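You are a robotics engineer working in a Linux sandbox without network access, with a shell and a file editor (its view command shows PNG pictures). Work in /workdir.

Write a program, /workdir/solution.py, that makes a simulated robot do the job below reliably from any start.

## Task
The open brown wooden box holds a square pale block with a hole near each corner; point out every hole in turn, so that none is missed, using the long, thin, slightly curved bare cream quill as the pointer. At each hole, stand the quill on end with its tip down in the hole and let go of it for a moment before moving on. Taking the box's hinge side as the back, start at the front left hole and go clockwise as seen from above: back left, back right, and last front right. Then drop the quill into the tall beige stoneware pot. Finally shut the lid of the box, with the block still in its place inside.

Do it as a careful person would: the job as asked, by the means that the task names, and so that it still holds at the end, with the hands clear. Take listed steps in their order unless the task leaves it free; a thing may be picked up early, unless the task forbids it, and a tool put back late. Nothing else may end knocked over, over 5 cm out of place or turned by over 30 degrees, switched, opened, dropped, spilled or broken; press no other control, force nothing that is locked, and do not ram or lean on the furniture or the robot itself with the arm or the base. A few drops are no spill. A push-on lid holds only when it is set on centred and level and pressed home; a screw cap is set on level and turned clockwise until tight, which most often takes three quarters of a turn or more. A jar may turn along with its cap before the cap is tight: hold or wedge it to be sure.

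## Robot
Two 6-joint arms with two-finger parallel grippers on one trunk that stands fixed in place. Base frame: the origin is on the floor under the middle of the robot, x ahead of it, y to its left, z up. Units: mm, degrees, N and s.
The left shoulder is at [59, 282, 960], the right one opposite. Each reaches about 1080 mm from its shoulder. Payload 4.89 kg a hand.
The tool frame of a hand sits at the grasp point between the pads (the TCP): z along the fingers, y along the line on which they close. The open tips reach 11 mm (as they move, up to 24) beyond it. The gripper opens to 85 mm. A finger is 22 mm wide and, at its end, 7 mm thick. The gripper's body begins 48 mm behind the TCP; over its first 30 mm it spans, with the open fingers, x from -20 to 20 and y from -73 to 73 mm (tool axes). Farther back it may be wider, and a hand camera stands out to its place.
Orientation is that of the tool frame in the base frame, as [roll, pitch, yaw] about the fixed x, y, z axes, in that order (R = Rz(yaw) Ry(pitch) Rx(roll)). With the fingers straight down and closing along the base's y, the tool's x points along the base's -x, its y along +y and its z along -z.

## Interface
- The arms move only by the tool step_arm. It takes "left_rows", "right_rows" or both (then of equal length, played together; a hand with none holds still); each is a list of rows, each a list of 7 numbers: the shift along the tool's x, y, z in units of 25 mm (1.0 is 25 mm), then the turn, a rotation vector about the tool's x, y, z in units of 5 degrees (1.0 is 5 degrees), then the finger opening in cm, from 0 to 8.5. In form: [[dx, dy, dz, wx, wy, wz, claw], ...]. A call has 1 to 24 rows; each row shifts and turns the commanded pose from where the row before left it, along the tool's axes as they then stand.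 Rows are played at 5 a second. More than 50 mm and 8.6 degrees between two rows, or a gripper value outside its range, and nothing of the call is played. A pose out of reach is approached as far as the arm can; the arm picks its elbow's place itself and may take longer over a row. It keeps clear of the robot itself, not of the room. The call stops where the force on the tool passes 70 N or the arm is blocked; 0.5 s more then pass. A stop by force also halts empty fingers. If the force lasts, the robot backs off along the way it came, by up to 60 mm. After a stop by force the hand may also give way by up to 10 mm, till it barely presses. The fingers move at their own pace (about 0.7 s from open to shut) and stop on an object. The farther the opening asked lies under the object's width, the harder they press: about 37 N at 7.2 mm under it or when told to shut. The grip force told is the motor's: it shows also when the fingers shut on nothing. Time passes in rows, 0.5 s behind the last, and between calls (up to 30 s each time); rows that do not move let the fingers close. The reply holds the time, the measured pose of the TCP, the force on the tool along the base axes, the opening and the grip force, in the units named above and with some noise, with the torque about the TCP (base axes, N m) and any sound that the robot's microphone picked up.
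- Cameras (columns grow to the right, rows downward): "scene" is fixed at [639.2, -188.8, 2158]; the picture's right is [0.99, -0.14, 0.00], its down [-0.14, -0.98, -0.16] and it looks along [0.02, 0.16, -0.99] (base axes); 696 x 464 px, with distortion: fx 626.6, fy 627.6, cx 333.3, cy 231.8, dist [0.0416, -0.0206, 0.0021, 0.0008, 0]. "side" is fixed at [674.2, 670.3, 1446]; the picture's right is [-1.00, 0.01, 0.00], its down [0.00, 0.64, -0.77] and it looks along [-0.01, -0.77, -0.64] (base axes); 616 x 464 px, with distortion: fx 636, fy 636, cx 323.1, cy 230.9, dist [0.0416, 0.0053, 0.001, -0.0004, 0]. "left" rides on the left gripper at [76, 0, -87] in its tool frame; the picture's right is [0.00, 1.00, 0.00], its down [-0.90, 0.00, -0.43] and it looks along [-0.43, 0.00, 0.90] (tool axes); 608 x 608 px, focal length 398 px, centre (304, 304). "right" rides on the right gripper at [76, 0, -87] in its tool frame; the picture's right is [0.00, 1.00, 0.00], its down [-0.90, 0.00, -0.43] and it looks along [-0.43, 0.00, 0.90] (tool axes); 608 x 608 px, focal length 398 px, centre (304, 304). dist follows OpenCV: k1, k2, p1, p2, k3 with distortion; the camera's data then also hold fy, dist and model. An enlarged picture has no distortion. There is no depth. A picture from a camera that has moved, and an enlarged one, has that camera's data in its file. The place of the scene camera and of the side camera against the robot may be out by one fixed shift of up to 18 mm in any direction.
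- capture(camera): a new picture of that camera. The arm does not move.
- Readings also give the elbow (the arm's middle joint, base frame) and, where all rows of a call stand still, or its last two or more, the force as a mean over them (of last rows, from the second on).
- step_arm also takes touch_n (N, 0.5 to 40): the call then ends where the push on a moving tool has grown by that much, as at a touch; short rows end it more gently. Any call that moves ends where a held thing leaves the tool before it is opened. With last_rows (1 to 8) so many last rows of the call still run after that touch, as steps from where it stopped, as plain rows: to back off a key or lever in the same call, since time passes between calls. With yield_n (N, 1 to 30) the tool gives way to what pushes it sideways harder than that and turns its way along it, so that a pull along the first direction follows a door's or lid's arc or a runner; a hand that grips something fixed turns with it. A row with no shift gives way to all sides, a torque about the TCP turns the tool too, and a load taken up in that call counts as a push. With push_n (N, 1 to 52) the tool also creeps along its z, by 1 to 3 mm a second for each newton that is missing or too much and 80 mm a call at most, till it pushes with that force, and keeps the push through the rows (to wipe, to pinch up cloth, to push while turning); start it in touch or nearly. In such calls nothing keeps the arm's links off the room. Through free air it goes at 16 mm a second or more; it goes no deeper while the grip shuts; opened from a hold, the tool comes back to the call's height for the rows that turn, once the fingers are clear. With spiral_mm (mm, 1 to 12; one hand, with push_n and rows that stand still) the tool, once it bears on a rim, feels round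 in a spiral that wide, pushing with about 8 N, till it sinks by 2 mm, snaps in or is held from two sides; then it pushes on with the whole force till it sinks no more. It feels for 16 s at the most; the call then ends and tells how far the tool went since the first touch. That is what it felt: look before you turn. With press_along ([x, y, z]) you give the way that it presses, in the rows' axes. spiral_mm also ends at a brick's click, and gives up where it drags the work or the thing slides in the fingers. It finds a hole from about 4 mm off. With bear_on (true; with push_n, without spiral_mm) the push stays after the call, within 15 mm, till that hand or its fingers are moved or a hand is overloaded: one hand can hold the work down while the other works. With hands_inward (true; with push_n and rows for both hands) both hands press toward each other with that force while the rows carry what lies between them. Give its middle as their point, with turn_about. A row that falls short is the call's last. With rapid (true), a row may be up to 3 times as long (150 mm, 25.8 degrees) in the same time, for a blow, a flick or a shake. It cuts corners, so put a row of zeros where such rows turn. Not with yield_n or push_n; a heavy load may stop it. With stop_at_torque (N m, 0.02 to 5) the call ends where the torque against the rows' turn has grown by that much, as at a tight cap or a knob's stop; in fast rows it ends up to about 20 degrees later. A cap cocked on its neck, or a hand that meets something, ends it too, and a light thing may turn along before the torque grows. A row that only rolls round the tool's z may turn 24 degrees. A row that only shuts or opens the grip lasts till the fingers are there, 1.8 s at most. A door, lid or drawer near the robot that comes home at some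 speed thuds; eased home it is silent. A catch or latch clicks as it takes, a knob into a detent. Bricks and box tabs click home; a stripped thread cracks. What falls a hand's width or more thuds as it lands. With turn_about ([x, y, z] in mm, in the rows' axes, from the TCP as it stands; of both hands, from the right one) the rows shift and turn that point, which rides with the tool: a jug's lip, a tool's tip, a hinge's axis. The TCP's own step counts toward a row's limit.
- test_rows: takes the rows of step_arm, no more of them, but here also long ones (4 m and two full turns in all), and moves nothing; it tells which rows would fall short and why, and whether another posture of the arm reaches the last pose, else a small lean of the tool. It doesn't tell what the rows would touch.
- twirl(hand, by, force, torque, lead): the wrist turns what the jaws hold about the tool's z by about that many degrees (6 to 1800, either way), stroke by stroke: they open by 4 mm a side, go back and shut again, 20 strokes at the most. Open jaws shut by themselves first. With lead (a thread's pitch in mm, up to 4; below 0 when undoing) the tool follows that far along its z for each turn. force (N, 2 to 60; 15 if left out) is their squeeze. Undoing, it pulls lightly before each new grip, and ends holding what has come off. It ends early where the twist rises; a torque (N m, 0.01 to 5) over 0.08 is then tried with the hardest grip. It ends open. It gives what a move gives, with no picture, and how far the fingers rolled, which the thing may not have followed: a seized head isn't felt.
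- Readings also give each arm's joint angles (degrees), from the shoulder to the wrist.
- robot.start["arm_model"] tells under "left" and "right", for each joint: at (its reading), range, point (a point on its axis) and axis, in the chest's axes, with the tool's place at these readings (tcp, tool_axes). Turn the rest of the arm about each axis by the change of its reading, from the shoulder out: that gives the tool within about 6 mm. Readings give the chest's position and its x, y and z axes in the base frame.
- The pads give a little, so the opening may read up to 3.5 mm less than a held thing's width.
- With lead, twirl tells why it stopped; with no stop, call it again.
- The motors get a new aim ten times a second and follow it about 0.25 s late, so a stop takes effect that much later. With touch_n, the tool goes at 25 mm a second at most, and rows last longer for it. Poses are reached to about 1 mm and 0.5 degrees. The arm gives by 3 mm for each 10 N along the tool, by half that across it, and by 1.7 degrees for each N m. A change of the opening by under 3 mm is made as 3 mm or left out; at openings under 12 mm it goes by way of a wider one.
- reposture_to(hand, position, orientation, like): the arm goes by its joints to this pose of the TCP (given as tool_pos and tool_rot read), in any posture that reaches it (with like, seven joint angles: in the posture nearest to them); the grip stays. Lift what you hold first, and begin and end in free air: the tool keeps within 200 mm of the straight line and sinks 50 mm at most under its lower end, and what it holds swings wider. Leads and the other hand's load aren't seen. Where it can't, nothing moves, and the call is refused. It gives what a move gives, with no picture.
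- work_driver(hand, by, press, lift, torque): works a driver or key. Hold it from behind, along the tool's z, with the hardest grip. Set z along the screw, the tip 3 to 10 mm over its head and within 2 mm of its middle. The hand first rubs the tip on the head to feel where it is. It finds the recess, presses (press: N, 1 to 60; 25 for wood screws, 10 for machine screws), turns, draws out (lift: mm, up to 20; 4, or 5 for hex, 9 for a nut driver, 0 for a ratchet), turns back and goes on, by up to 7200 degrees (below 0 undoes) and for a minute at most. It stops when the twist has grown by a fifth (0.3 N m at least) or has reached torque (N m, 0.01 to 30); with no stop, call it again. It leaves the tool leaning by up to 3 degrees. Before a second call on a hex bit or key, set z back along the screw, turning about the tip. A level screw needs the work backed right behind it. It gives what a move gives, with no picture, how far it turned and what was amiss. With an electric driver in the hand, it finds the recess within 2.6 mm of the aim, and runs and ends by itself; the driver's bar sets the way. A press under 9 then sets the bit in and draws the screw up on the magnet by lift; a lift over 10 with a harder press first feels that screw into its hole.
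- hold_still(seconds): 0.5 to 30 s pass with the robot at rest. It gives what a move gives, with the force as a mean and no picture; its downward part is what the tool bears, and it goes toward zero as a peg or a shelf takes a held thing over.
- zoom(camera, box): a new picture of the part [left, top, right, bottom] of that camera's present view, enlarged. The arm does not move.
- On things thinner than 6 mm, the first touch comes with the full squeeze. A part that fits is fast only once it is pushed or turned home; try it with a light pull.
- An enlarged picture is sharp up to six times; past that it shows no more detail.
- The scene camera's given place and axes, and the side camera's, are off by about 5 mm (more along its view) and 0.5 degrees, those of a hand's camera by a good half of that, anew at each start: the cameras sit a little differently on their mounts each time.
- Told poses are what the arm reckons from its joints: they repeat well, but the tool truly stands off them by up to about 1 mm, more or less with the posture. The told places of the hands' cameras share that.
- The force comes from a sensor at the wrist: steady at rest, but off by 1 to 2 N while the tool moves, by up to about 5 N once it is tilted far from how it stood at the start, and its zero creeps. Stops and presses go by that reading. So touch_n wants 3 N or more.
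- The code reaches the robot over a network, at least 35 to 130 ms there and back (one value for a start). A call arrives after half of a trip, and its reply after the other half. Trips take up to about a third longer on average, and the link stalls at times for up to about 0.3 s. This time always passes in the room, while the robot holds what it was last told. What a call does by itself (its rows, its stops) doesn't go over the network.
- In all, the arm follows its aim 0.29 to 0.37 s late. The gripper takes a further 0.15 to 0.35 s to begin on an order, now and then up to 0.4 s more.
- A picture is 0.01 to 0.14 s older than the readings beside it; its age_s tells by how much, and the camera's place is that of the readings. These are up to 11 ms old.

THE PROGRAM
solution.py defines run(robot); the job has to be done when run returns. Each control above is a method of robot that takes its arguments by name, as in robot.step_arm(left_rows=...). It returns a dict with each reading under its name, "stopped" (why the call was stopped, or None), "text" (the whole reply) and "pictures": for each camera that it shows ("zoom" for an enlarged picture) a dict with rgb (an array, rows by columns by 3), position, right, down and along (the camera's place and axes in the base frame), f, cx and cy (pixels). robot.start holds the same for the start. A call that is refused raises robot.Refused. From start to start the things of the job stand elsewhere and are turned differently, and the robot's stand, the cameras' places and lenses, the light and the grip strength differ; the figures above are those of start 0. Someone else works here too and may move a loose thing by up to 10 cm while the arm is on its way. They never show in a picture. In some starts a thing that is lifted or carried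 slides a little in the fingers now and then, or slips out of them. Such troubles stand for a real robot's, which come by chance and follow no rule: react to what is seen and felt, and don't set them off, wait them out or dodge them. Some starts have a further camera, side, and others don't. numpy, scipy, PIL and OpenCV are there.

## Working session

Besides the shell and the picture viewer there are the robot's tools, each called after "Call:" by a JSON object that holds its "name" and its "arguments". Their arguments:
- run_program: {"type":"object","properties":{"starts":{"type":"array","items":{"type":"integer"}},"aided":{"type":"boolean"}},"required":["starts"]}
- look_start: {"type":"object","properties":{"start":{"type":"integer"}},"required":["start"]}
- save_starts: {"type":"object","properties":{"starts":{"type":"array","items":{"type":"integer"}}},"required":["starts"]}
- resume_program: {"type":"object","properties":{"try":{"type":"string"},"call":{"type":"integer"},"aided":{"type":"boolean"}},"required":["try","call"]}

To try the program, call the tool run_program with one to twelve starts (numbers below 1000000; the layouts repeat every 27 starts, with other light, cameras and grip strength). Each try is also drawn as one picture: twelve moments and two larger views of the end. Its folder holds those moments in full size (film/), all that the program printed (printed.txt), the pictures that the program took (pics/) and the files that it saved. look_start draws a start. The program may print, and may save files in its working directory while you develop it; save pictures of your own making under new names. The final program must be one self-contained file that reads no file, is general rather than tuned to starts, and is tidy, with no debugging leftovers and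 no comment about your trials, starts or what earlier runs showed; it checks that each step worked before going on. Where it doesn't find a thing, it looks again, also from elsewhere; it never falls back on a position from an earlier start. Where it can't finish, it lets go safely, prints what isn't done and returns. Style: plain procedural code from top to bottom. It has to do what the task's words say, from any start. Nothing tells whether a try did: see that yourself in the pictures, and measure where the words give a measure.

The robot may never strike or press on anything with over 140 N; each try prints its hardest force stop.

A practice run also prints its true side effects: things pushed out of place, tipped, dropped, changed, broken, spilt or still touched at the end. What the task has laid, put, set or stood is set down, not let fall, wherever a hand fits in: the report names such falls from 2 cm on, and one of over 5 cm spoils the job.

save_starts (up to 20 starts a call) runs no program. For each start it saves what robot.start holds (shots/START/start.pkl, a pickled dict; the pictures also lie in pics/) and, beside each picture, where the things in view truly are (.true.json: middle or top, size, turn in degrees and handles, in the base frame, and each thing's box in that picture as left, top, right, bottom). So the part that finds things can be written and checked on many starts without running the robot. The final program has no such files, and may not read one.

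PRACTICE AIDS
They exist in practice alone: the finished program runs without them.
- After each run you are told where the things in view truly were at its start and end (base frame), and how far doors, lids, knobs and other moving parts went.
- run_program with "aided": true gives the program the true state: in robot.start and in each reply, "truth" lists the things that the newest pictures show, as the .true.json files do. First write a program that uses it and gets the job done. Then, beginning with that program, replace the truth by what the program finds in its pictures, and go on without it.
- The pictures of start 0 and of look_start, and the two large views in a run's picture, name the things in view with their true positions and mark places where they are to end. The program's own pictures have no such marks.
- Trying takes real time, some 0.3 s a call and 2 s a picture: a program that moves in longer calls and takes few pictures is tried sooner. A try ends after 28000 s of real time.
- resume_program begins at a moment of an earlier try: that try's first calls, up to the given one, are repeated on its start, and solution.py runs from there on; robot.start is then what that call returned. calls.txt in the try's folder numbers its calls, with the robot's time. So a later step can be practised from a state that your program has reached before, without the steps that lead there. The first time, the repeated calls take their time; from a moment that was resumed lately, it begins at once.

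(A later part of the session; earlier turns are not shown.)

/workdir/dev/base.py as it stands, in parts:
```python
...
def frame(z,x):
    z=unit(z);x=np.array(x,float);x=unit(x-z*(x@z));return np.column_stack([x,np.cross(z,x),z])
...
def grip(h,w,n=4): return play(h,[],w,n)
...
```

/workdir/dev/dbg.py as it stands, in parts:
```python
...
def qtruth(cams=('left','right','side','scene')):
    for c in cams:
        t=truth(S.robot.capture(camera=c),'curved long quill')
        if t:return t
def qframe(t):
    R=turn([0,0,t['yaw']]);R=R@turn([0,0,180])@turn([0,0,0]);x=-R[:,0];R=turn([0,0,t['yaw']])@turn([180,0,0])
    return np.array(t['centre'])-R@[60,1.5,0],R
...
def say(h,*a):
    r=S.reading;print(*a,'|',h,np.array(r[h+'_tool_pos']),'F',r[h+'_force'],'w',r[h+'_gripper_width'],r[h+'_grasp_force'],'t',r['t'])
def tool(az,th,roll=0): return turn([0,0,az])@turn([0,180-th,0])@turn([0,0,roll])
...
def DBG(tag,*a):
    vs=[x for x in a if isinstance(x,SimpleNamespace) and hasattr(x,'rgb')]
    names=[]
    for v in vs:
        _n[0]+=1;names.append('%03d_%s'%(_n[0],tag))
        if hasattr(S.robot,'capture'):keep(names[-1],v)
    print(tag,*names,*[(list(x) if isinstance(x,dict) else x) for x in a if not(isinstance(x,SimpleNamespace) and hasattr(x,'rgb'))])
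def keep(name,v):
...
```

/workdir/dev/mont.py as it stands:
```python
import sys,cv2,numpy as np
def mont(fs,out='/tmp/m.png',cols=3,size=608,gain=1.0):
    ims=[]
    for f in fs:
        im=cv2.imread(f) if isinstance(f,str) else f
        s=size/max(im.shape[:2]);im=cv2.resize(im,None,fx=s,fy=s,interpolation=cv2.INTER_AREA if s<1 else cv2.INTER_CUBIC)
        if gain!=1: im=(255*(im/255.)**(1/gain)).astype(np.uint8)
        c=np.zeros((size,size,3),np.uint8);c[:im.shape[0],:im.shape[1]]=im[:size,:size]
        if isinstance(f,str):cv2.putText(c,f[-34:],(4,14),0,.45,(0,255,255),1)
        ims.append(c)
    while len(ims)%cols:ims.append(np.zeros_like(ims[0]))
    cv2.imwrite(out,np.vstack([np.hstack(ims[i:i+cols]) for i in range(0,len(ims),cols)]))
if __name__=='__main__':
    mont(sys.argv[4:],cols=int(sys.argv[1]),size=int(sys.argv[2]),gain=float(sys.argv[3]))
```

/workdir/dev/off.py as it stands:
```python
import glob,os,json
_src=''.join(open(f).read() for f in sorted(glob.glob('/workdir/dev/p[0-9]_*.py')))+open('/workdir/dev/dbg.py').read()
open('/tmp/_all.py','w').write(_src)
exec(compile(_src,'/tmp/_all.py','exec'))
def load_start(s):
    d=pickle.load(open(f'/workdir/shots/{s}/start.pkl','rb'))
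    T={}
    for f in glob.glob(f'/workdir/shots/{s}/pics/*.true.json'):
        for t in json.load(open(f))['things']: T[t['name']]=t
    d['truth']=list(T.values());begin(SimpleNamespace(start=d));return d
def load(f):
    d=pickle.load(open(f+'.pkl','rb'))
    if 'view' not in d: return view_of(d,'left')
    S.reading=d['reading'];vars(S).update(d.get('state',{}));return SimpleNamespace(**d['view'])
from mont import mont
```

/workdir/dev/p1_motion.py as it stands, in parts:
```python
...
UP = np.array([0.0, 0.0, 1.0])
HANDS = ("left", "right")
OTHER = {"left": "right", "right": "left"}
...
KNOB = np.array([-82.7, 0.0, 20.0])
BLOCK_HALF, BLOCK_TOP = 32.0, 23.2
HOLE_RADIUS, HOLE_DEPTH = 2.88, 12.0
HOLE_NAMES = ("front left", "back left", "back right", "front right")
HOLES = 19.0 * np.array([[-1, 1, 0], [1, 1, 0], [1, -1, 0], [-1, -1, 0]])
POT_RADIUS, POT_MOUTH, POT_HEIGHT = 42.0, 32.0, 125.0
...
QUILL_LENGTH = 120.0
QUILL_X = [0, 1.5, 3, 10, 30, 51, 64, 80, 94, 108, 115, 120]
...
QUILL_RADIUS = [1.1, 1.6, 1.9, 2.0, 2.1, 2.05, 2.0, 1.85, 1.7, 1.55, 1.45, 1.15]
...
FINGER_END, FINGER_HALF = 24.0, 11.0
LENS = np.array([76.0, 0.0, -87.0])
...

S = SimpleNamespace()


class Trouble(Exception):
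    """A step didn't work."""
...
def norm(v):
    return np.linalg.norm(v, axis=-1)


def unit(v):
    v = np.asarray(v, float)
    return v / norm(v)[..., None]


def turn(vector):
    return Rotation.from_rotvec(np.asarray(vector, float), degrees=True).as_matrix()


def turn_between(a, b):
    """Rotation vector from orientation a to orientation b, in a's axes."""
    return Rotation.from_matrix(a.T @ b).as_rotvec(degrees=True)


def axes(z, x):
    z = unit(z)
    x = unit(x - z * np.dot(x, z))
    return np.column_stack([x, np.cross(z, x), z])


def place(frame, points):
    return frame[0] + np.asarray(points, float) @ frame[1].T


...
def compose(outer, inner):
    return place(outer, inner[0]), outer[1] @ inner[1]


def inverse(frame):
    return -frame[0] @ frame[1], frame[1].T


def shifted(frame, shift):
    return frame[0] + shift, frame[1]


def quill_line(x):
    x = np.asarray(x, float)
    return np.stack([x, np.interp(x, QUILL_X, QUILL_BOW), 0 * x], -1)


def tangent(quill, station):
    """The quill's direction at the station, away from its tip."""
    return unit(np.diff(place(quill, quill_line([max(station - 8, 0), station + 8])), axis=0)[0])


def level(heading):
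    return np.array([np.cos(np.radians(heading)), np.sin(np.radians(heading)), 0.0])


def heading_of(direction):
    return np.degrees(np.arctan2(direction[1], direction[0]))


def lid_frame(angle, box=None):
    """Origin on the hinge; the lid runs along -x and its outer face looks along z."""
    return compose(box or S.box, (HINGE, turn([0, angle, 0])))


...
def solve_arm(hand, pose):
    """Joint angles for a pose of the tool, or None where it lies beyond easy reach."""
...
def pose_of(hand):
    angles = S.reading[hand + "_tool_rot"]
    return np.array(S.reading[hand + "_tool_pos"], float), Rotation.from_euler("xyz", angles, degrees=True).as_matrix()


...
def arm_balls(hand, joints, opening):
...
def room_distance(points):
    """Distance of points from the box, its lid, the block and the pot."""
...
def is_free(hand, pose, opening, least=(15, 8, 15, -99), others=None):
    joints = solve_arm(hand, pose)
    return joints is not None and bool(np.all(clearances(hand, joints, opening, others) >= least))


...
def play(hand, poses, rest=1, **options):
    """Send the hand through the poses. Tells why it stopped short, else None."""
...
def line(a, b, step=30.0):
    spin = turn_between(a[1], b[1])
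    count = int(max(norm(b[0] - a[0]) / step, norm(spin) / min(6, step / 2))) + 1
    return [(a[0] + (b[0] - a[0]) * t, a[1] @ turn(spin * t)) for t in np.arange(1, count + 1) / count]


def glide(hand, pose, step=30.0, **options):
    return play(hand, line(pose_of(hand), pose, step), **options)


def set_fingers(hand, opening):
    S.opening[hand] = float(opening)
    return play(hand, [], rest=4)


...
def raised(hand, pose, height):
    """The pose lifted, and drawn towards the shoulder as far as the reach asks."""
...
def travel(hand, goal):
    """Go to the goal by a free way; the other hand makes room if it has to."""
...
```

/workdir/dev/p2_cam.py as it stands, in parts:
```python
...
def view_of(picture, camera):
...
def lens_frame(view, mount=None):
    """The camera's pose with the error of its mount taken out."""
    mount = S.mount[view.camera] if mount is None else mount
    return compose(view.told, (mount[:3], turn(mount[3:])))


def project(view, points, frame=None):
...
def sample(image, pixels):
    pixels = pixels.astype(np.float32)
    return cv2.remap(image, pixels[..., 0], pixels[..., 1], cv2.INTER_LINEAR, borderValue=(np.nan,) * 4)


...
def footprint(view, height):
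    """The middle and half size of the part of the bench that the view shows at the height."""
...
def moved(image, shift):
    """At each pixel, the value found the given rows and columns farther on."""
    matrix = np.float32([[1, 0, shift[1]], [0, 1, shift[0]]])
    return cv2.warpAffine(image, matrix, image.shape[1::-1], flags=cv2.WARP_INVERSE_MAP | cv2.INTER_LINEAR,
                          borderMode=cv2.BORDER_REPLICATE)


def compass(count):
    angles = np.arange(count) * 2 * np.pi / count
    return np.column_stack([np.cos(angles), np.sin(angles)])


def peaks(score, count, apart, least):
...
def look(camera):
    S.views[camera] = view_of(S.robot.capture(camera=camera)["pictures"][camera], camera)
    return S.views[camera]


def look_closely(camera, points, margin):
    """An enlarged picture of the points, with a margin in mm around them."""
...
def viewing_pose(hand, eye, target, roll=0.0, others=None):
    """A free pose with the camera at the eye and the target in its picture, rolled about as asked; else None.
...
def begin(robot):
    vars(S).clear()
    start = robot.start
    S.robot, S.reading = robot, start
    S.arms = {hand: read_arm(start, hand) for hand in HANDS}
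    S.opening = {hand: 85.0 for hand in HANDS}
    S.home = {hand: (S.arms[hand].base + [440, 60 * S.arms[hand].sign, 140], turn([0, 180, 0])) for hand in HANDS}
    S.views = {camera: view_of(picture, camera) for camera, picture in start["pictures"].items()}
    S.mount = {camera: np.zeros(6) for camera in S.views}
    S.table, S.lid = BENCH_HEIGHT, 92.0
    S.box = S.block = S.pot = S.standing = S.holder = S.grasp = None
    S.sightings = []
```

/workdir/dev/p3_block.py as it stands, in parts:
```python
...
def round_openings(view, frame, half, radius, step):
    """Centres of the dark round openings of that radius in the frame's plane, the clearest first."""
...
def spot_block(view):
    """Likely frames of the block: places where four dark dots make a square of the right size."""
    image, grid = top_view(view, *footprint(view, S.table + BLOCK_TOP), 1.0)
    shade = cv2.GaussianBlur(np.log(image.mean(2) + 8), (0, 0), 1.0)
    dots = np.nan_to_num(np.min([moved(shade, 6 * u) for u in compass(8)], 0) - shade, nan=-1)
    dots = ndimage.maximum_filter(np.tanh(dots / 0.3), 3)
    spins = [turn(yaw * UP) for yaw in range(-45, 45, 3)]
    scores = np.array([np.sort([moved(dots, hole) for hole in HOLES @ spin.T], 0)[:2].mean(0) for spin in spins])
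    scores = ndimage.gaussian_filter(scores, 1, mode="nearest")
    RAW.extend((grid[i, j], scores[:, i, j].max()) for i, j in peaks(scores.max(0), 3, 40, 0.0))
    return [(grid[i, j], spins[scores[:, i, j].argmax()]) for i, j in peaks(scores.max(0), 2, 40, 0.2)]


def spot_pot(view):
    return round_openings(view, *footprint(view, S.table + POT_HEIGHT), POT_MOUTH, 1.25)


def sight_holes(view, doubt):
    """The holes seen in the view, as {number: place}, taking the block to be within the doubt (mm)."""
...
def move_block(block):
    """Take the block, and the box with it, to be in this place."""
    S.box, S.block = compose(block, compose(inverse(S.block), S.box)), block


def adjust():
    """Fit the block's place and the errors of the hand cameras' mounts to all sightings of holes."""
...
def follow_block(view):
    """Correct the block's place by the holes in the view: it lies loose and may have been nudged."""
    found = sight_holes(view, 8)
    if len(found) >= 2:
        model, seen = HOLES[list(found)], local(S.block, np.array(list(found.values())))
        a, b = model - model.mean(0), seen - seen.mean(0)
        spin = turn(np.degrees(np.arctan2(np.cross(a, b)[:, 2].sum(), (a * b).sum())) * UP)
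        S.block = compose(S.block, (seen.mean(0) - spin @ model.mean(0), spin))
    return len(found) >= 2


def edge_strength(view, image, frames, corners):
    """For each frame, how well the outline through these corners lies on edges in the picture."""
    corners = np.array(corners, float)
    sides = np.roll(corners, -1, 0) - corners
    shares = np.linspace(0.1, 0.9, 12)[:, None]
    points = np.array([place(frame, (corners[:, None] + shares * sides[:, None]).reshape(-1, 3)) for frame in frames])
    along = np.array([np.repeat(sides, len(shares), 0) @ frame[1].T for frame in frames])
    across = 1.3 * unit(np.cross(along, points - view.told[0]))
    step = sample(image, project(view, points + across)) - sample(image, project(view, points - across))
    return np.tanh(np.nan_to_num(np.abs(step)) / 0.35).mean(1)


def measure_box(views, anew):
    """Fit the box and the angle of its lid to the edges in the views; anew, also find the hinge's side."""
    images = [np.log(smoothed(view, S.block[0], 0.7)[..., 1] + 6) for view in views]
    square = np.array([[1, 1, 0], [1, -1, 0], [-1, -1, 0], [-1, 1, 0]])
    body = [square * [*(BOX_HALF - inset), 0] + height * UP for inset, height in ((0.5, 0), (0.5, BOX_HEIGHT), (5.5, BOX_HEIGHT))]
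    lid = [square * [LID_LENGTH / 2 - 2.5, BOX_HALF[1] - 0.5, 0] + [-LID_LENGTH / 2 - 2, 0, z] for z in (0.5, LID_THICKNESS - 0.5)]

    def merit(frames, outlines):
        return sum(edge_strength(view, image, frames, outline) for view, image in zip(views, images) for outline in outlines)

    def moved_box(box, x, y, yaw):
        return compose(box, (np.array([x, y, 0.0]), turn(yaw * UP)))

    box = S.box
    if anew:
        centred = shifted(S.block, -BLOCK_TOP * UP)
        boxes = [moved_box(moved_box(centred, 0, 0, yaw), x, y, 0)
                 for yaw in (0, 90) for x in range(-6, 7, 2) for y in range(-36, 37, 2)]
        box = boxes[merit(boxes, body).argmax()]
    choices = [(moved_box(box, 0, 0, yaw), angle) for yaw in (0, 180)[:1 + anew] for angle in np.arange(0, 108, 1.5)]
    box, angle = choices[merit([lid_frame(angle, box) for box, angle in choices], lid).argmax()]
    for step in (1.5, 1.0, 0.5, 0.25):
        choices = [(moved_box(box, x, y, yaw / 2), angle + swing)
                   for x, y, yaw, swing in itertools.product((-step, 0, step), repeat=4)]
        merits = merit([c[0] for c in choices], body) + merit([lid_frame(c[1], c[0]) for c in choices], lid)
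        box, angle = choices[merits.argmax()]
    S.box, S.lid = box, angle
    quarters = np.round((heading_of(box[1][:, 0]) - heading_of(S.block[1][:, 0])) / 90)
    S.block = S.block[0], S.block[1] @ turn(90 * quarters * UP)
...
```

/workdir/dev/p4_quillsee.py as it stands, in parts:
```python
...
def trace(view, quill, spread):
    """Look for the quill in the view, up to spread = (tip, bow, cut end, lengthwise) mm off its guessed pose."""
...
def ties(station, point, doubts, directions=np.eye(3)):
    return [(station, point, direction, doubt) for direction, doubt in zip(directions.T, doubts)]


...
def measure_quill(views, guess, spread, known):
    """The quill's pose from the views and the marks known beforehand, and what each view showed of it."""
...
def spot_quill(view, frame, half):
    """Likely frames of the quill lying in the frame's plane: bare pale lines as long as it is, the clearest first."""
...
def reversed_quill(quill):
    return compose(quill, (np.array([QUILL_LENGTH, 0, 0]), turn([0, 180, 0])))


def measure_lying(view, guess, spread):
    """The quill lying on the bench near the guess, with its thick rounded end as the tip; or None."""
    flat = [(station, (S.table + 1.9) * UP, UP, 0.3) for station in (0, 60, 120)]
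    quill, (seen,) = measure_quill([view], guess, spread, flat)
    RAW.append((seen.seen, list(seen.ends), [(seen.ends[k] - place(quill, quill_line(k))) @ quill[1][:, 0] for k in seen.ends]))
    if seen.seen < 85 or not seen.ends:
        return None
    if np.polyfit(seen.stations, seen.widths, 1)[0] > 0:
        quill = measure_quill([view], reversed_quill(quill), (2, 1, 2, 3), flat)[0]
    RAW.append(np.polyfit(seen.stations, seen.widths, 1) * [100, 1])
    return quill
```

View /tmp/m.png

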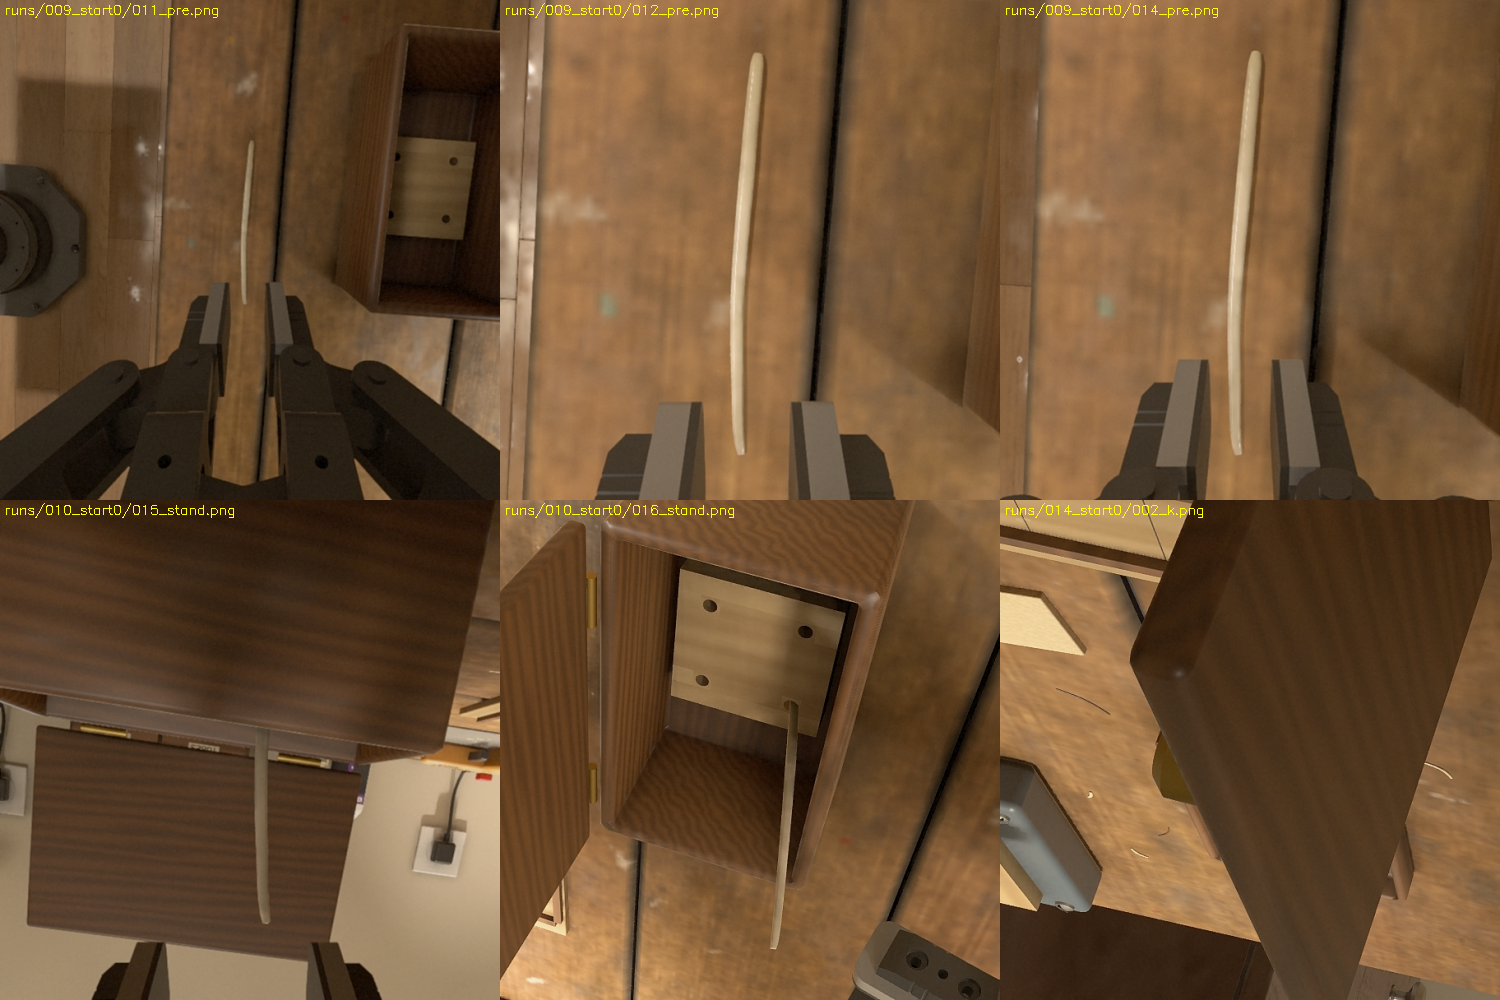

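```bash
cd /workdir/dev; python3 - <<'E'
import re
s=open('p3_block.py').read()
s=s.replace("        S.block = compose(S.block, (seen.mean(0) - spin @ model.mean(0), spin))\n","        move_block(compose(S.block, (seen.mean(0) - spin @ model.mean(0), spin)))\n")
s=s.replace("peaks(scores.max(0), 2, 40, 0.2)]","peaks(scores.max(0), 2, 40, 0.35)]")
i=s.index("def edge_strength")
s=s[:i]+'''def edge_strength(view, image, frames, corners):
    """For each frame, how well the outline through these corners lies on edges in the picture."""
    corners = np.array(corners, float)
    sides = np.roll(corners, -1, 0) - corners
    shares = np.linspace(0.1, 0.9, 12)[:, None]
    points = np.array([place(frame, (corners[:, None] + shares * sides[:, None]).reshape(-1, 3)) for frame in frames])
    along = np.array([np.repeat(sides, len(shares), 0) @ frame[1].T for frame in frames])
    across = 1.3 * unit(np.cross(along, points - view.told[0]))
    step = sample(image, project(view, points + across)) - sample(image, project(view, points - across))
    return np.tanh(np.nan_to_num(np.abs(step)) / 0.35).mean(1)


def measure_box(views, anew):
    DBG('box', *views)


def watching_pose(hand):
    """Where this hand's camera looks into the box from the side while the other hand works."""
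    for aside, height in ((230, 280), (260, 300), (300, 330), (200, 330)):
        eye = place(S.block, [-50, -S.arms[hand].sign * aside, height])
        pose = viewing_pose(hand, eye, S.block[0] + 60 * UP, 70)
        if pose is not None:
            return pose
    return None


def close_pose(hand):
    """Where the camera sees the holes from as near, and with the hand turned, as it will be at work."""
    for heading, slant in itertools.product(sorted(range(-45, 46, 15), key=abs), (45, 55)):
        ahead = level(heading_of(S.box[1][:, 0]) + heading)
        orientation = axes(ahead * np.sin(np.radians(slant)) - UP * np.cos(np.radians(slant)), -UP)
        pose = place(S.block, [10, 0, 0]) - 112 * ahead + 135 * UP - orientation @ LENS, orientation
        if is_free(hand, pose, S.opening[hand], (15, 10, 0, 0)):
            return pose
    return None


def take_sighting(hand, pose, weight):
    """Look at the holes from the pose and learn from them; tells whether they were seen."""
    if pose is None:
        return False
    travel(hand, pose)
    view = look_closely(hand, place(S.block, HOLES), 22)
    found = sight_holes(view, 18)
    DBG('cal', hand, view, found)
    if len(found) >= 2:
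        S.sightings.append((view, list(found), project(view, np.array(list(found.values()))), weight))
        adjust()
    return len(found) >= 2


def overviews():
    """Pictures of the bench from above, taken from one place after another."""
    for hand, x, y, ahead, roll in LOOKOUTS:
        eye = np.array([x, y, S.table + 420])
        pose = viewing_pose(hand, eye, eye + [ahead, 0, -420], roll)
        if pose is not None and hand != S.holder:
            travel(hand, pose)
            DBG('over', look(hand))
            yield look(hand)


def find_block():
    for view in overviews():
        for block in spot_block(view):
            before, S.block = S.block, block
            if len(sight_holes(look_closely(view.camera, place(block, HOLES), 15), 6)) >= 3:
                S.box = shifted(block, -BLOCK_TOP * UP)
                return
            S.block = before
    raise Trouble("the block with the holes isn't found")


def find_box():
    """Find the block, learn from its holes how the hand cameras are mounted, and measure the box around it."""
    S.sightings, views = [], []
    find_block()
    for hand in HANDS:
        seen = 0
        for offset, roll in (((-70, 60, 340), 0), ((-60, 200, 300), -60), ((-40, 100, 300), 150)):
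            eye = S.block[0] + np.array(offset) * [1, -S.arms[hand].sign, 1]
            if take_sighting(hand, viewing_pose(hand, eye, S.block[0] + 25 * UP, roll), 1):
                seen += 1
                views.append(look(hand))
        if seen < 2:
            raise Trouble("the %s camera doesn't see the holes" % hand)
    measure_box(views, True)
    for hand in HANDS[::-1]:
        set_fingers(hand, PICK_OPENING)
        take_sighting(hand, close_pose(hand), 3)
        take_sighting(hand, watching_pose(hand), 3)
        DBG('watch', look(hand))
    DBG('block', S.block[0], heading_of(S.block[1][:, 0]), S.mount['left'], S.mount['right'])


def follow_pot(view):
    """Correct the pot's place by its mouth in the view; tells whether it is seen near where it was."""
    found = round_openings(view, (np.array([*S.pot[:2], S.table + POT_HEIGHT]), np.eye(3)), [160, 160], POT_MOUTH, 1.25)
    DBG('pot', view, found, S.pot)
    if len(found):
        S.pot = found[norm(found - S.pot).argmin()]
    return len(found) > 0


def pot_watching_pose(hand):
    """Where this hand's camera looks into the pot from its own side."""
    for aside, ahead, height in itertools.product((200, 280, 360, 440), (-40, -120, -200), (260, 330)):
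        pose = viewing_pose(hand, S.pot + [ahead, -S.arms[hand].sign * aside, height], S.pot + 20 * UP, 70)
        if pose is not None:
            return pose
    return None


def find_pot():
    """Find the pot's mouth, and make sure of its height by seeing it from a second place."""
    for view in overviews():
        for mouth in spot_pot(view):
            S.pot, hand = mouth, view.camera
            eye = lens_frame(view)[0]
            for aside in (130, -130):
                pose = viewing_pose(hand, (eye + mouth) / 2 * [1, 1, 0] + [-90, aside, eye[2]], mouth, 0)
                if pose is not None:
                    travel(hand, pose)
                    if follow_pot(look(hand)) and norm(S.pot - mouth) < 6:
                        return
                    S.pot = mouth
            S.pot = None
    raise Trouble("the pot isn't found")
'''
open('p3_block.py','w').write(s)
s=open('p1_motion.py').read()
s=s.replace('''S = SimpleNamespace()
''','''# How the quill is held and carried.
GRIP_STATION, GRIP_DEPTH, PICK_OPENING, GRIP_OPENING, HOVER = 100.0, 13.0, 14.0, 28.0, 85.0

# Where the cameras go to look over the bench: hand, x, y, how far ahead it looks, roll.
LOOKOUTS = (("left", 780, 130, 0, 90), ("right", 780, -130, 0, -90), ("right", 780, -250, 0, 90),
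            ("left", 780, 130, 0, -90), ("left", 720, 250, 120, 0), ("right", 720, -250, 120, 0),
            ("right", 640, -60, 60, 0), ("left", 640, 60, 60, 0))

S = SimpleNamespace()
''')
open('p1_motion.py','w').write(s)
E
python3 - <<'E'
s=open('/workdir/dev/p4_quillsee.py').read()
i=s.index("def measure_lying")
s=s[:i]+'''def on_bench():
    return [(station, (S.table + 1.9) * UP, UP, 0.3) for station in (0, 60, 120)]


def shape_error(seen, reverse=False):
    """How far the widths that were seen are from the quill's, in mm."""
    stations = QUILL_LENGTH - seen.stations if reverse else seen.stations
    misfit = seen.widths - 2 * np.interp(stations, QUILL_X, QUILL_RADIUS)
    return np.abs(misfit - np.clip(np.median(misfit), -0.3, 0.3)).mean()


def identify_quill(view, guess):
    """The quill's pose if it is the quill that lies on the bench near the guess; else None."""
    quill, (seen,) = measure_quill([view], guess, (7, 5, 7, 12), on_bench())
    if seen.seen > 60 and shape_error(seen, True) < shape_error(seen):
        quill, (seen,) = measure_quill([view], reversed_quill(quill), (2, 1, 2, 6), on_bench())
    slack = [abs((point - place(quill, quill_line(station))) @ quill[1][:, 0]) for station, point in seen.ends.items()]
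    DBG('ident', view, place(quill, [60, 1.5, 0]), heading_of(quill[1][:, 0]), seen.seen, seen.open, np.array(slack), seen.seen > 5 and round(shape_error(seen), 2))
    return quill if seen.seen > 95 and slack and max(slack) < 2 and shape_error(seen) < 0.4 else None
'''
open('/workdir/dev/p4_quillsee.py','w').write(s)
E
cat > p5_pick.py <<'E'


# ---------------------------------------------------------------- taking the quill

def held_quill():
    return compose(pose_of(S.holder), S.grasp)


def holds(hand):
    """Whether the fingers press on something as thin as the quill."""
    return S.reading[hand + "_grasp_force"] > 6 and 1.2 < S.reading[hand + "_gripper_width"] < 6


def squeeze(hand):
    set_fingers(hand, 1.0)
    play(hand, [], rest=3)
    return holds(hand)


def carry(hand, poses, **options):
    """Move the hand that holds the quill, and make sure that it still does."""
    stopped = play(hand, poses, **options)
    if not holds(hand):
        raise Trouble("the quill has left the fingers")
    if stopped and "touch_n" not in options:
        raise Trouble(stopped)


def upright_pose(grasp, tip, heading):
    """The tool's pose that holds the quill on end with its tip at the point, the fingers pointing at the heading."""
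    orientation = axes(UP, level(heading)) @ axes(tangent(grasp, 20), UP).T
    return tip - orientation @ grasp[0], orientation


def hole_heading(hand, grasp, number):
    """The heading at which the hand can best stand the quill in the hole, or None."""
    hole, best = place(S.block, HOLES[number]), (3.0, None)
    straight = heading_of(S.box[1][:, 0])
    for heading in straight + np.arange(-60, 61, 5):
        joints = [solve_arm(hand, upright_pose(grasp, hole + height * UP, heading)) for height in (-HOLE_DEPTH, HOVER)]
        if all(q is not None for q in joints):
            balls = arm_balls(hand, joints[0], GRIP_OPENING)[0]
            room = min((room_distance(balls[:, :3]) - balls[:, 3]).min(), (balls[:, 2] - balls[:, 3]).min() - S.table - 15)
            merit = min(room, 12) + 0.1 * min(joints[0][2], joints[1][2], 45) - 0.03 * abs(heading - straight)
            if room > 2 and merit > best[0]:
                best = merit, heading
    return best[1]


def pot_entry(hand, grasp):
    """The heading at which the hand gets the upright quill deepest into the pot, and the tip's place then; or None."""
    straight = heading_of(S.pot - S.arms[hand].base)
    for height, heading in itertools.product(range(12, 75, 4), straight + np.array([0, 20, -20, 40, -40, 60, -60, 80, -80])):
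        tip = np.array([*S.pot[:2], S.table + height])
        poses = [upright_pose(grasp, tip + rise * UP, heading) for rise in (0, 50, POT_HEIGHT + 35 - height)]
        if all(is_free(hand, pose, PICK_OPENING, (40, 7, 0, -99)) for pose in poses):
            return heading, tip
    return None


def suits(hand, grasp, goal):
    """Whether the hand, so holding the quill, can take it to the goal: a hole's number or "pot"."""
    return (pot_entry(hand, grasp) if goal == "pot" else hole_heading(hand, grasp, goal)) is not None


def lying_grips(quill, hands=HANDS):
    """Ways (hand, pose, grasp) to pinch the lying quill near its cut end, the best first.

    The fingers lean so that they will slope down over the box's rim once the quill is on end.
    """
    for swerve, lean, hand in itertools.product((0, 6, -6, 12, -12), (20, 15, 26, 10), hands):
        point = place(quill, quill_line(GRIP_STATION)) * [1, 1, 0] + S.table * UP
        spin = turn(swerve * UP)
        ahead = unit(spin @ -tangent(quill, GRIP_STATION) * [1, 1, 0])
        orientation = axes(ahead * np.sin(np.radians(lean)) - UP * np.cos(np.radians(lean)), ahead)
        pose = point - orientation @ [-FINGER_HALF, 0, FINGER_END], orientation
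        if all(is_free(hand, shifted(pose, rise * UP), PICK_OPENING, (-5, 4, 0, -99)) for rise in (0, 40, 80)):
            yield hand, pose, compose(inverse(pose), (point + spin @ (quill[0] - point), spin @ quill[1]))


def lying_grip(quill, goal):
    """A way to take the lying quill: one that suits the goal if there is one."""
    hands = sorted(HANDS, key=lambda hand: norm(S.arms[hand].base - (S.pot if goal == "pot" else S.block[0])))
    grips = list(lying_grips(quill, hands))
    if not grips:
        raise Trouble("no hand can get at the quill")
    return next((grip for grip in grips if suits(grip[0], grip[2], goal)), grips[0])


def quill_in(view, frame, half):
    """The quill's pose if it lies on that part of the bench in the camera's present view; else None."""
    for guess in spot_quill(view, frame, half):
        quill = identify_quill(look_closely(view.camera, place(guess, quill_line([0, QUILL_LENGTH])), 22), guess)
        if quill is not None:
            return quill
    return None


def find_quill():
    for view in overviews():
        quill = quill_in(view, *footprint(view, S.table + 2))
        if quill is not None:
            return quill
    raise Trouble("the quill isn't found")


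def follow_quill(hand, quill, spread):
    """The lying quill measured anew from above it; None if it no longer lies there."""
    view = look_closely(hand, place(quill, quill_line([0, QUILL_LENGTH])), 14)
    quill, (seen,) = measure_quill([view], quill, (spread, 2, spread, 6), on_bench() + [(0, quill[0], quill[1][:, 0], 3)])
    DBG('lying', view, place(quill, [60, 1.5, 0]), heading_of(quill[1][:, 0]), seen.seen, seen.open, list(seen.ends))
    return quill if seen.seen > max(0.8 * seen.open, 45) and seen.ends else None


def pick_up(goal):
    """Take the quill from the bench, looking again on the way down since it may be moved."""
    quill = find_quill()
    for _ in range(4):
        hand, pose, grasp = lying_grip(quill, goal)
        set_fingers(hand, PICK_OPENING)
        for height, spread in ((80, 6), (14, 3)):
            travel(hand, shifted(pose, height * UP))
            last, quill = quill, follow_quill(hand, quill, spread)
            if quill is None:
                break
            near = [grip for grip in lying_grips(quill, [hand]) if norm(turn_between(grip[1][1], pose[1])) < 4]
            hand, pose, grasp = near[0] if near else (hand, compose(quill, compose(inverse(last), pose)), grasp)
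        else:
            break
        travel(hand, raised(hand, pose, 170))
        quill = quill_in(look(hand), (place(last, [60, 0, 0]), np.eye(3)), [190, 190]) or find_quill()
    else:
        raise Trouble("the quill doesn't stay where it is seen")
    glide(hand, shifted(pose, 5 * UP), step=5, rest=2)
    glide(hand, shifted(pose, -4 * UP), step=1, rest=0, touch_n=3)
    play(hand, [shifted(pose_of(hand), -1.2 * UP)], rest=0)
    if not squeeze(hand):
        set_fingers(hand, PICK_OPENING)
        glide(hand, shifted(pose, 60 * UP), step=15)
        raise Trouble("the fingers missed the quill")
    say(hand, 'picked', pose_of(hand)[0] - pose[0])
    S.holder, S.grasp = hand, grasp
    carry(hand, line(pose_of(hand), shifted(pose, 15 * UP), 5) + line(shifted(pose, 15 * UP), shifted(pose, 70 * UP), 20))


def standing_grips(quill, hands):
    """Ways (hand, pose, grasp) to take the standing quill near its top, with the fingers sloping down."""
    point, along = place(quill, quill_line(GRIP_STATION)), tangent(quill, GRIP_STATION)
    straight = heading_of(S.box[1][:, 0])
    for hand, slant, heading in itertools.product(hands, (50, 60, 70, 80), sorted(range(-60, 61, 10), key=abs)):
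        forward = axes(along, level(straight + heading))[:, 0]
        orientation = axes(forward * np.sin(np.radians(slant)) - along * np.cos(np.radians(slant)), -along)
        pose = point - GRIP_DEPTH * orientation[:, 2], orientation
        if all(is_free(hand, shifted(pose, shift), GRIP_OPENING, (15, 4, 0, -99))
               for shift in (0, -40 * orientation[:, 2], HOVER * UP)):
            yield hand, pose, compose(inverse(pose), quill)
E
cat > p6_holes.py <<'E'


# ---------------------------------------------------------------- pointing out the holes

def post_watcher(hand):
    """Put the other hand's camera where it looks into the box from the side."""
    watcher = OTHER[hand]
    pose = watching_pose(watcher)
    if pose is None:
        raise Trouble("the %s camera can't be placed to watch" % watcher)
    if norm(pose[0] - pose_of(watcher)[0]) > 15:
        travel(watcher, pose)


def both_views(hand, points, margin):
    """The points as the working hand and the watching one see them; the block's place is corrected on the way."""
    own = look_closely(hand, points, margin)
    watch = look_closely(OTHER[hand], np.vstack([points, place(S.block, 1.2 * HOLES)]), margin)
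    if not follow_block(watch):
        DBG('noblock', watch)
    return own, watch


def measure_grasp(hand, spread):
    """See with both cameras how the quill sits in the fingers."""
    tool, guess = pose_of(hand), held_quill()
    stations = np.arange(QUILL_LENGTH)
    station = stations[norm(place(S.grasp, quill_line(stations)) - [0, 0, GRIP_DEPTH + 5]).argmin()]
    pinch = ties(station, place(tool, place(S.grasp, quill_line(station)) * [1, 0, 1]), [6, 2, 6], tool[1])
    views = both_views(hand, place(guess, quill_line([0, station])), 8 + spread[0])
    quill, traces = measure_quill(views, guess, spread, pinch)
    grasp = compose(inverse(tool), quill)
    DBG('grasp', *views, 'moved', grasp[0] - S.grasp[0], 'pinch', place(grasp, quill_line(station)), [(float(t.seen), float(t.open), list(t.ends)) for t in traces])
    if any(t.seen < min(30, 0.5 * t.open) for t in traces):
        raise Trouble("the quill isn't seen in the fingers")
    S.grasp = grasp


def insert(hand, number):
    """Bring the quill's tip down to the bottom of the hole."""
    def over(height):
        return upright_pose(S.grasp, place(S.block, HOLES[number]) + height * UP, heading)

    heading = hole_heading(hand, S.grasp, number)
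    travel(hand, over(HOVER))
    post_watcher(hand)
    measure_grasp(hand, (14, 4, 6, 10))
    carry(hand, line(pose_of(hand), over(55), 15) + line(over(55), over(6), 8), rest=2)
    for _ in range(4):
        measure_grasp(hand, (5, 1, 2, 5))
        carry(hand, line(pose_of(hand), over(3), 1.5))
        carry(hand, line(pose_of(hand), over(-HOLE_DEPTH - 4), 1), rest=0, touch_n=3)
        depth = S.block[0][2] - held_quill()[0][2]
        say(hand, 'in', number, held_quill()[0] - place(S.block, HOLES[number]))
        if abs(depth - HOLE_DEPTH) < 3.5:
            return
        carry(hand, line(pose_of(hand), over(8), 3), rest=2)
    raise Trouble("the tip doesn't go into the hole")


def let_go(hand, number):
    """Lean the quill a little, as it will by itself in the wide hole, then open the fingers and draw them back."""
    hole, tool = place(S.block, HOLES[number]), pose_of(hand)
    lean, pivot = turn(6 * unit(np.cross(tool[1][:, 2], UP))), hole - 7 * UP
    carry(hand, line(tool, (pivot + lean @ (tool[0] - pivot) + UP, lean @ tool[1]), 3))
    S.holder, S.standing, S.hole, S.worker = None, held_quill(), number, hand
    set_fingers(hand, GRIP_OPENING + 8)
    tool = pose_of(hand)
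    glide(hand, shifted(tool, -45 * unit(tool[1][:, 2] - 0.3 * UP)), step=10, rest=8)


def measure_standing(hand):
    """See with both cameras how the quill stands in its hole."""
    hole = place(S.block, HOLES[S.hole])
    guess = hole - HOLE_DEPTH * UP, axes(UP, S.standing[1][:, 1])[:, [2, 0, 1]]
    views = both_views(hand, place(guess, quill_line([10, QUILL_LENGTH])), 30)
    hole = place(S.block, HOLES[S.hole])
    seated = ties(0, hole - HOLE_DEPTH * UP, [1.2, 1.2, 0.6]) + ties(HOLE_DEPTH, hole, [0.8, 0.8, 1])
    quill, traces = measure_quill(views, guess, (3, 6, 30, 4), seated)
    DBG('stand', *views, quill[0] - hole, quill[1][:, 0], [(float(t.seen), float(t.open), list(t.ends)) for t in traces])
    astray = norm(place(quill, quill_line(HOLE_DEPTH)) - hole) > 4 or quill[1][2, 0] < 0.92
    if astray or any(t.seen < min(30, 0.5 * t.open) for t in traces):
        S.standing = None
        raise Trouble("the quill doesn't stand in the hole")
    S.standing = quill


def draw_out(goal):
    """Take the standing quill, with a hand that can bring it to the goal, and lift it out of the box."""
    grips = list(standing_grips(S.standing, (S.worker, OTHER[S.worker])))
    if not grips:
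        raise Trouble("no hand can get at the standing quill")
    hand, pose, grasp = next((grip for grip in grips if suits(grip[0], grip[2], goal)), grips[0])
    set_fingers(hand, GRIP_OPENING)
    travel(hand, shifted(pose, -40 * pose[1][:, 2]))
    if hand != S.worker:
        S.worker, before = hand, S.standing
        post_watcher(hand)
        measure_standing(hand)
        pose = shifted(pose, place(S.standing, quill_line(GRIP_STATION)) - place(before, quill_line(GRIP_STATION)))
    stopped = glide(hand, pose, step=8, rest=2)
    if stopped or not squeeze(hand):
        set_fingers(hand, GRIP_OPENING)
        glide(hand, shifted(pose, -40 * pose[1][:, 2]), step=10, rest=4)
        measure_standing(hand)
        raise Trouble("the fingers missed the standing quill")
    say(hand, 'retaken')
    S.holder, S.grasp, S.standing = hand, compose(inverse(pose), S.standing), None
    hole, heading = place(S.block, HOLES[S.hole]), heading_of(pose[1][:, 2])
    out = shifted(pose, 16 * tangent(held_quill(), 10))
    low, high = (upright_pose(S.grasp, hole + height * UP, heading) for height in (25, HOVER))
    carry(hand, line(pose_of(hand), out, 3) + line(out, low, 8) + line(low, high, 15))


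def fetch(goal):
    """Get the quill into a hand that can take it to the goal; tells which hand."""
    if S.standing is not None:
        draw_out(goal)
    if S.holder is None:
        pick_up(goal)
    if not suits(S.holder, S.grasp, goal):
        raise Trouble("relay needed")
    return S.holder


def point_out(number):
    hand = fetch(number)
    insert(hand, number)
    let_go(hand, number)
    measure_standing(hand)
E
cat > p7_end.py <<'E'


# ---------------------------------------------------------------- the pot

def watch_pot(hand):
    """See with this hand's camera where the pot now stands."""
    pose = pot_watching_pose(hand)
    if pose is not None:
        travel(hand, pose)
    if not follow_pot(look(hand)):
        find_pot()


def seen_in_pot(view):
    """Whether the view shows the quill leaning in the pot."""
    best = 0
    for direction in compass(12):
        aside = np.array([*direction, 0]) * (POT_MOUTH - 4)
        tip, top = S.pot - (POT_HEIGHT - 10) * UP - aside, S.pot + aside
        seen = trace(view, (tip, axes(top - tip, np.cross(aside, UP))[:, [2, 0, 1]]), (24, 3, 8, 6))
        best = max(best, seen.seen)
    DBG('inpot', view, best)
    return best > 45


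def drop_in_pot():
    """Lower the quill into the pot as far as the hand allows, and let it go."""
    hand = fetch("pot")
    watcher = OTHER[hand]
    for height in (60, 30):
        heading, tip = pot_entry(hand, S.grasp) or (None, None)
        if tip is None:
            raise Trouble("the hand can't get at the pot")
        travel(hand, raised(hand, upright_pose(S.grasp, S.pot + 30 * UP, heading), height - 30))
        watch_pot(watcher)
    heading, tip = pot_entry(hand, S.grasp)
    above, inside = upright_pose(S.grasp, S.pot + 20 * UP, heading), upright_pose(S.grasp, tip, heading)
    carry(hand, line(pose_of(hand), above, 10))
    carry(hand, line(above, inside, 5), touch_n=3)
    say(hand, 'pot', held_quill()[0] - tip, tip)
    if held_quill()[0][2] > tip[2] + 15:
        carry(hand, line(pose_of(hand), above, 10))
        raise Trouble("the quill doesn't go into the pot")
    S.holder = None
    set_fingers(hand, PICK_OPENING)
    play(hand, [], rest=3)
    glide(hand, shifted(pose_of(hand), 50 * UP - 20 * pose_of(hand)[1][:, 2]), step=10)
    for roll in (0, 90):
        pose = viewing_pose(hand, S.pot + [-25, 0, 240], S.pot, roll)
        if pose is not None:
            travel(hand, pose)
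            if seen_in_pot(look_closely(hand, S.pot, 50)):
                return
    DBG('notinpot')


# ---------------------------------------------------------------- the lid

def knob_pose(angle, slant):
    """The tool's pose with the knob between the finger tips, at this angle of the lid and slant of the fingers."""
    orientation = S.box[1] @ turn([0, 180 - slant, 0])
    return place(lid_frame(angle), KNOB) - 14 * orientation[:, 2], orientation


def shut_lid():
    """Take the lid by its knob and lead it down."""
    hand = min(HANDS, key=lambda hand: norm(S.arms[hand].base - S.box[0]))
    set_fingers(hand, 30)
    post_watcher(hand)
    follow_block(look_closely(OTHER[hand], place(S.block, HOLES), 22))
    first = next(slant for slant in range(-10, 30, 2) if solve_arm(hand, shifted(knob_pose(S.lid, slant), 40 * UP)) is not None)
    def at(angle):
        return knob_pose(angle, min(first + S.lid - angle, 65))
    travel(hand, shifted(at(S.lid), 40 * UP))
    DBG('lid', look(hand), look(OTHER[hand]), first)
    glide(hand, at(S.lid), step=8, rest=2)
    set_fingers(hand, 10)
    say(hand, 'knob')
    print(play(hand, [at(angle) for angle in np.arange(S.lid - 3, 12, -3)]))
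    say(hand, 'low')
    print(play(hand, [at(angle) for angle in np.arange(12, -4, -1)], touch_n=5, rest=0))
    say(hand, 'down', pose_of(hand)[0] - at(0)[0])
    set_fingers(hand, 30)
    S.lid = 0.0
    glide(hand, shifted(pose_of(hand), 60 * UP - 20 * pose_of(hand)[1][:, 2]), step=10)
    DBG('shut', look(hand), look(OTHER[hand]))


# ---------------------------------------------------------------- the job

def take_stock():
    """After a mishap: find out whether the quill is still in the fingers."""
    if S.holder is not None:
        hand = S.holder
        play(hand, [], rest=3)
        if not holds(hand):
            S.holder = None
            set_fingers(hand, PICK_OPENING)


def attempt(step, *arguments):
    for tries_left in range(3, -1, -1):
        try:
            return step(*arguments)
        except Trouble as trouble:
            print("Trouble:", trouble)
            TROUBLE(step.__name__, trouble)
            take_stock()
            if not tries_left:
                raise


def run(robot):
    begin(robot)
    steps = [("finding the box", find_box), ("finding the pot", find_pot)]
    steps += [("pointing out the %s hole" % name, point_out, number) for number, name in enumerate(HOLE_NAMES)]
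    steps += [("dropping the quill into the pot", drop_in_pot), ("shutting the lid", shut_lid)]
    try:
        while steps:
            attempt(*steps[0][1:])
            DBG('done', steps[0][0], S.reading['t'])
            steps.pop(0)
        print("Done.")
    except (Trouble, robot.Refused) as trouble:
        print("Not done (%s): %s." % (trouble, ", ".join(step[0] for step in steps)))
    for hand in HANDS:
        travel(hand, S.home[hand])
E
python3 - <<'E'
s=open('/workdir/dev/dbg.py').read()
s=s.replace("""    print(tag,*names,*[(list(x) if isinstance(x,dict) else x) for x in a if not(isinstance(x,SimpleNamespace) and hasattr(x,'rgb'))])""","""    LOG(tag,*[n[:3] for n in names],*[(list(x) if isinstance(x,dict) else x) for x in a if not(isinstance(x,SimpleNamespace) and hasattr(x,'rgb'))])""")
s=s.replace("r=S.reading;print(*a,'|',h,np.array(r[h+'_tool_pos']),'F',r[h+'_force'],'w',r[h+'_gripper_width'],r[h+'_grasp_force'],'t',r['t'])","r=S.reading;LOG(*a,'|',h,'F',r[h+'_force'],'w',r[h+'_gripper_width'],r[h+'_grasp_force'])")
s+='''
def LOG(*a):
    a=[round(float(x),2) if isinstance(x,(float,np.floating)) else x for x in a]
    if hasattr(S.robot,'capture'):
        with open('log.txt','a') as f:print('%.0f'%S.reading['t'],*a,file=f)
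    else:print(*a)
def TROUBLE(step,t):
    LOG('TROUBLE',step,t)
    if hasattr(S.robot,'capture'):
        for c in S.views:
            if c!='scene':DBG('trouble',view_of(S.robot.capture(camera=c)['pictures'][c],c))
        q=qtruth();LOG('TRUTH',q and (q['centre'],q['yaw'],q['tilt']))
'''
open('/workdir/dev/dbg.py','w').write(s)
s=open('/workdir/dev/p2_cam.py').read()
s=s.replace("S.box = S.block = S.pot = S.standing = S.holder = S.grasp = None","S.box = S.block = S.pot = S.standing = S.hole = S.worker = S.holder = S.grasp = None")
open('/workdir/dev/p2_cam.py','w').write(s)
E
cat > /tmp/feas.py <<'E'
exec(open('/workdir/dev/off.py').read())
import time
for s in range(27):
    d=load_start(s);T={t['name']:t for t in d['truth']}
    piv=T['chair box lid']['pivot'];c=np.array([piv[0]-47,piv[1],760.])
    S.box=(c,np.eye(3));S.block=(c+23.2*UP,np.eye(3));S.pot=np.array([*T['stoneware feather pot']['centre'][:2],885.])
    Q=qframe(T['curved long quill']);t0=time.time()
    try:
        h,p,g=lying_grip(Q,0);ok=suits(h,g,0);lean=np.degrees(np.arccos(-p[1][2,2]))
    except Trouble as e: h,ok,lean='none',False,0
    out=[]
    for k,goal in enumerate((1,2,3,'pot')):
        hole=place(S.block,HOLES[k]);St=(hole-12*UP,axes(turn([0,-12,0])@UP,np.array([0,1.,0]))[:,[2,0,1]])
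        out.append(''.join(hh[0] for hh in HANDS if any(suits(a,c_,goal) for a,b,c_ in standing_grips(St,[hh]))))
    g2=next((x for x in standing_grips(St,HANDS) if suits(x[0],x[2],'pot')),None)
    print(s,h,ok,round(lean),out,g2 and (g2[0],pot_entry(g2[0],g2[2])[1][2]),[pot_watching_pose(x) is not None for x in HANDS],round(time.time()-t0,1))
E
python3 /tmp/feas.py
```

```text
Traceback (most recent call last):
  File "/tmp/feas.py", line 1, in <module>
    exec(open('/workdir/dev/off.py').read())
    ~~~~^^^^^^^^^^^^^^^^^^^^^^^^^^^^^^^^^^^^
  File "<string>", line 15, in <module>
ModuleNotFoundError: No module named 'mont'
```

```bash
cd /workdir; sed -i '1i import sys;sys.path.insert(0,"/workdir/dev")' dev/off.py; python3 /tmp/feas.py
```

```text
0 left True 26 ['lr', 'lr', 'lr', 'lr'] ('left', np.float64(792.0)) [True, True] 0.2
1 left True 15 ['lr', 'lr', 'lr', 'lr'] ('left', np.float64(792.0)) [True, True] 0.3
2 left True 20 ['lr', 'lr', 'lr', 'lr'] ('left', np.float64(792.0)) [True, True] 0.2
3 left True 20 ['lr', 'lr', 'lr', 'lr'] ('left', np.float64(792.0)) [True, True] 0.3
4 none False 0 ['lr', 'lr', 'lr', 'lr'] ('left', np.float64(792.0)) [True, True] 0.2
5 left True 15 ['lr', 'lr', 'lr', 'lr'] ('left', np.float64(792.0)) [True, True] 0.2
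6 right True 20 ['lr', 'lr', 'lr', 'r'] ('right', np.float64(792.0)) [True, True] 2.8
7 left True 20 ['lr', 'lr', 'lr', 'lr'] ('left', np.float64(792.0)) [True, True] 0.3
8 right False 10 ['lr', 'lr', 'lr', 'r'] ('right', np.float64(792.0)) [True, True] 2.6
9 none False 0 ['lr', 'lr', 'lr', 'lr'] ('left', np.float64(792.0)) [True, True] 0.3
10 left True 20 ['lr', 'lr', 'lr', 'lr'] ('left', np.float64(792.0)) [True, True] 0.3
11 left True 20 ['lr', 'lr', 'lr', 'lr'] ('left', np.float64(792.0)) [True, True] 0.3
12 left True 20 ['lr', 'lr', 'lr', 'lr'] ('left', np.float64(792.0)) [True, True] 0.3
13 right True 20 ['lr', 'lr', 'lr', 'lr'] ('left', np.float64(796.0)) [True, True] 1.4
14 left True 20 ['lr', 'lr', 'lr', 'r'] ('right', np.float64(792.0)) [True, True] 2.7
15 left False 10 ['lr', 'lr', 'lr', 'lr'] ('left', np.float64(792.0)) [True, True] 0.2
16 left True 15 ['lr', 'lr', 'lr', 'lr'] ('left', np.float64(792.0)) [True, True] 0.3
17 left True 20 ['lr', 'lr', 'lr', 'lr'] ('left', np.float64(792.0)) [True, True] 0.3
18 right True 20 ['lr', 'lr', 'lr', 'lr'] ('left', np.float64(792.0)) [True, True] 0.2
19 left True 26 ['lr', 'lr', 'lr', 'lr'] ('left', np.float64(792.0)) [True, True] 0.2
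20 left True 20 ['lr', 'lr', 'lr', 'r'] ('right', np.float64(792.0)) [True, True] 2.7
21 left True 20 ['lr', 'lr', 'lr', 'lr'] ('left', np.float64(792.0)) [True, True] 0.2
22 none False 0 ['lr', 'lr', 'lr', 'lr'] ('left', np.float64(792.0)) [True, True] 0.3
23 left True 20 ['lr', 'lr', 'lr', 'lr'] ('left', np.float64(792.0)) [True, True] 0.2
24 left True 15 ['lr', 'lr', 'lr', 'lr'] ('left', np.float64(792.0)) [True, True] 0.3
25 left True 20 ['lr', 'lr', 'lr', 'lr'] ('left', np.float64(792.0)) [True, True] 0.3
26 right True 20 ['lr', 'l', 'l', 'lr'] ('left', np.float64(792.0)) [True, True] 0.2
```

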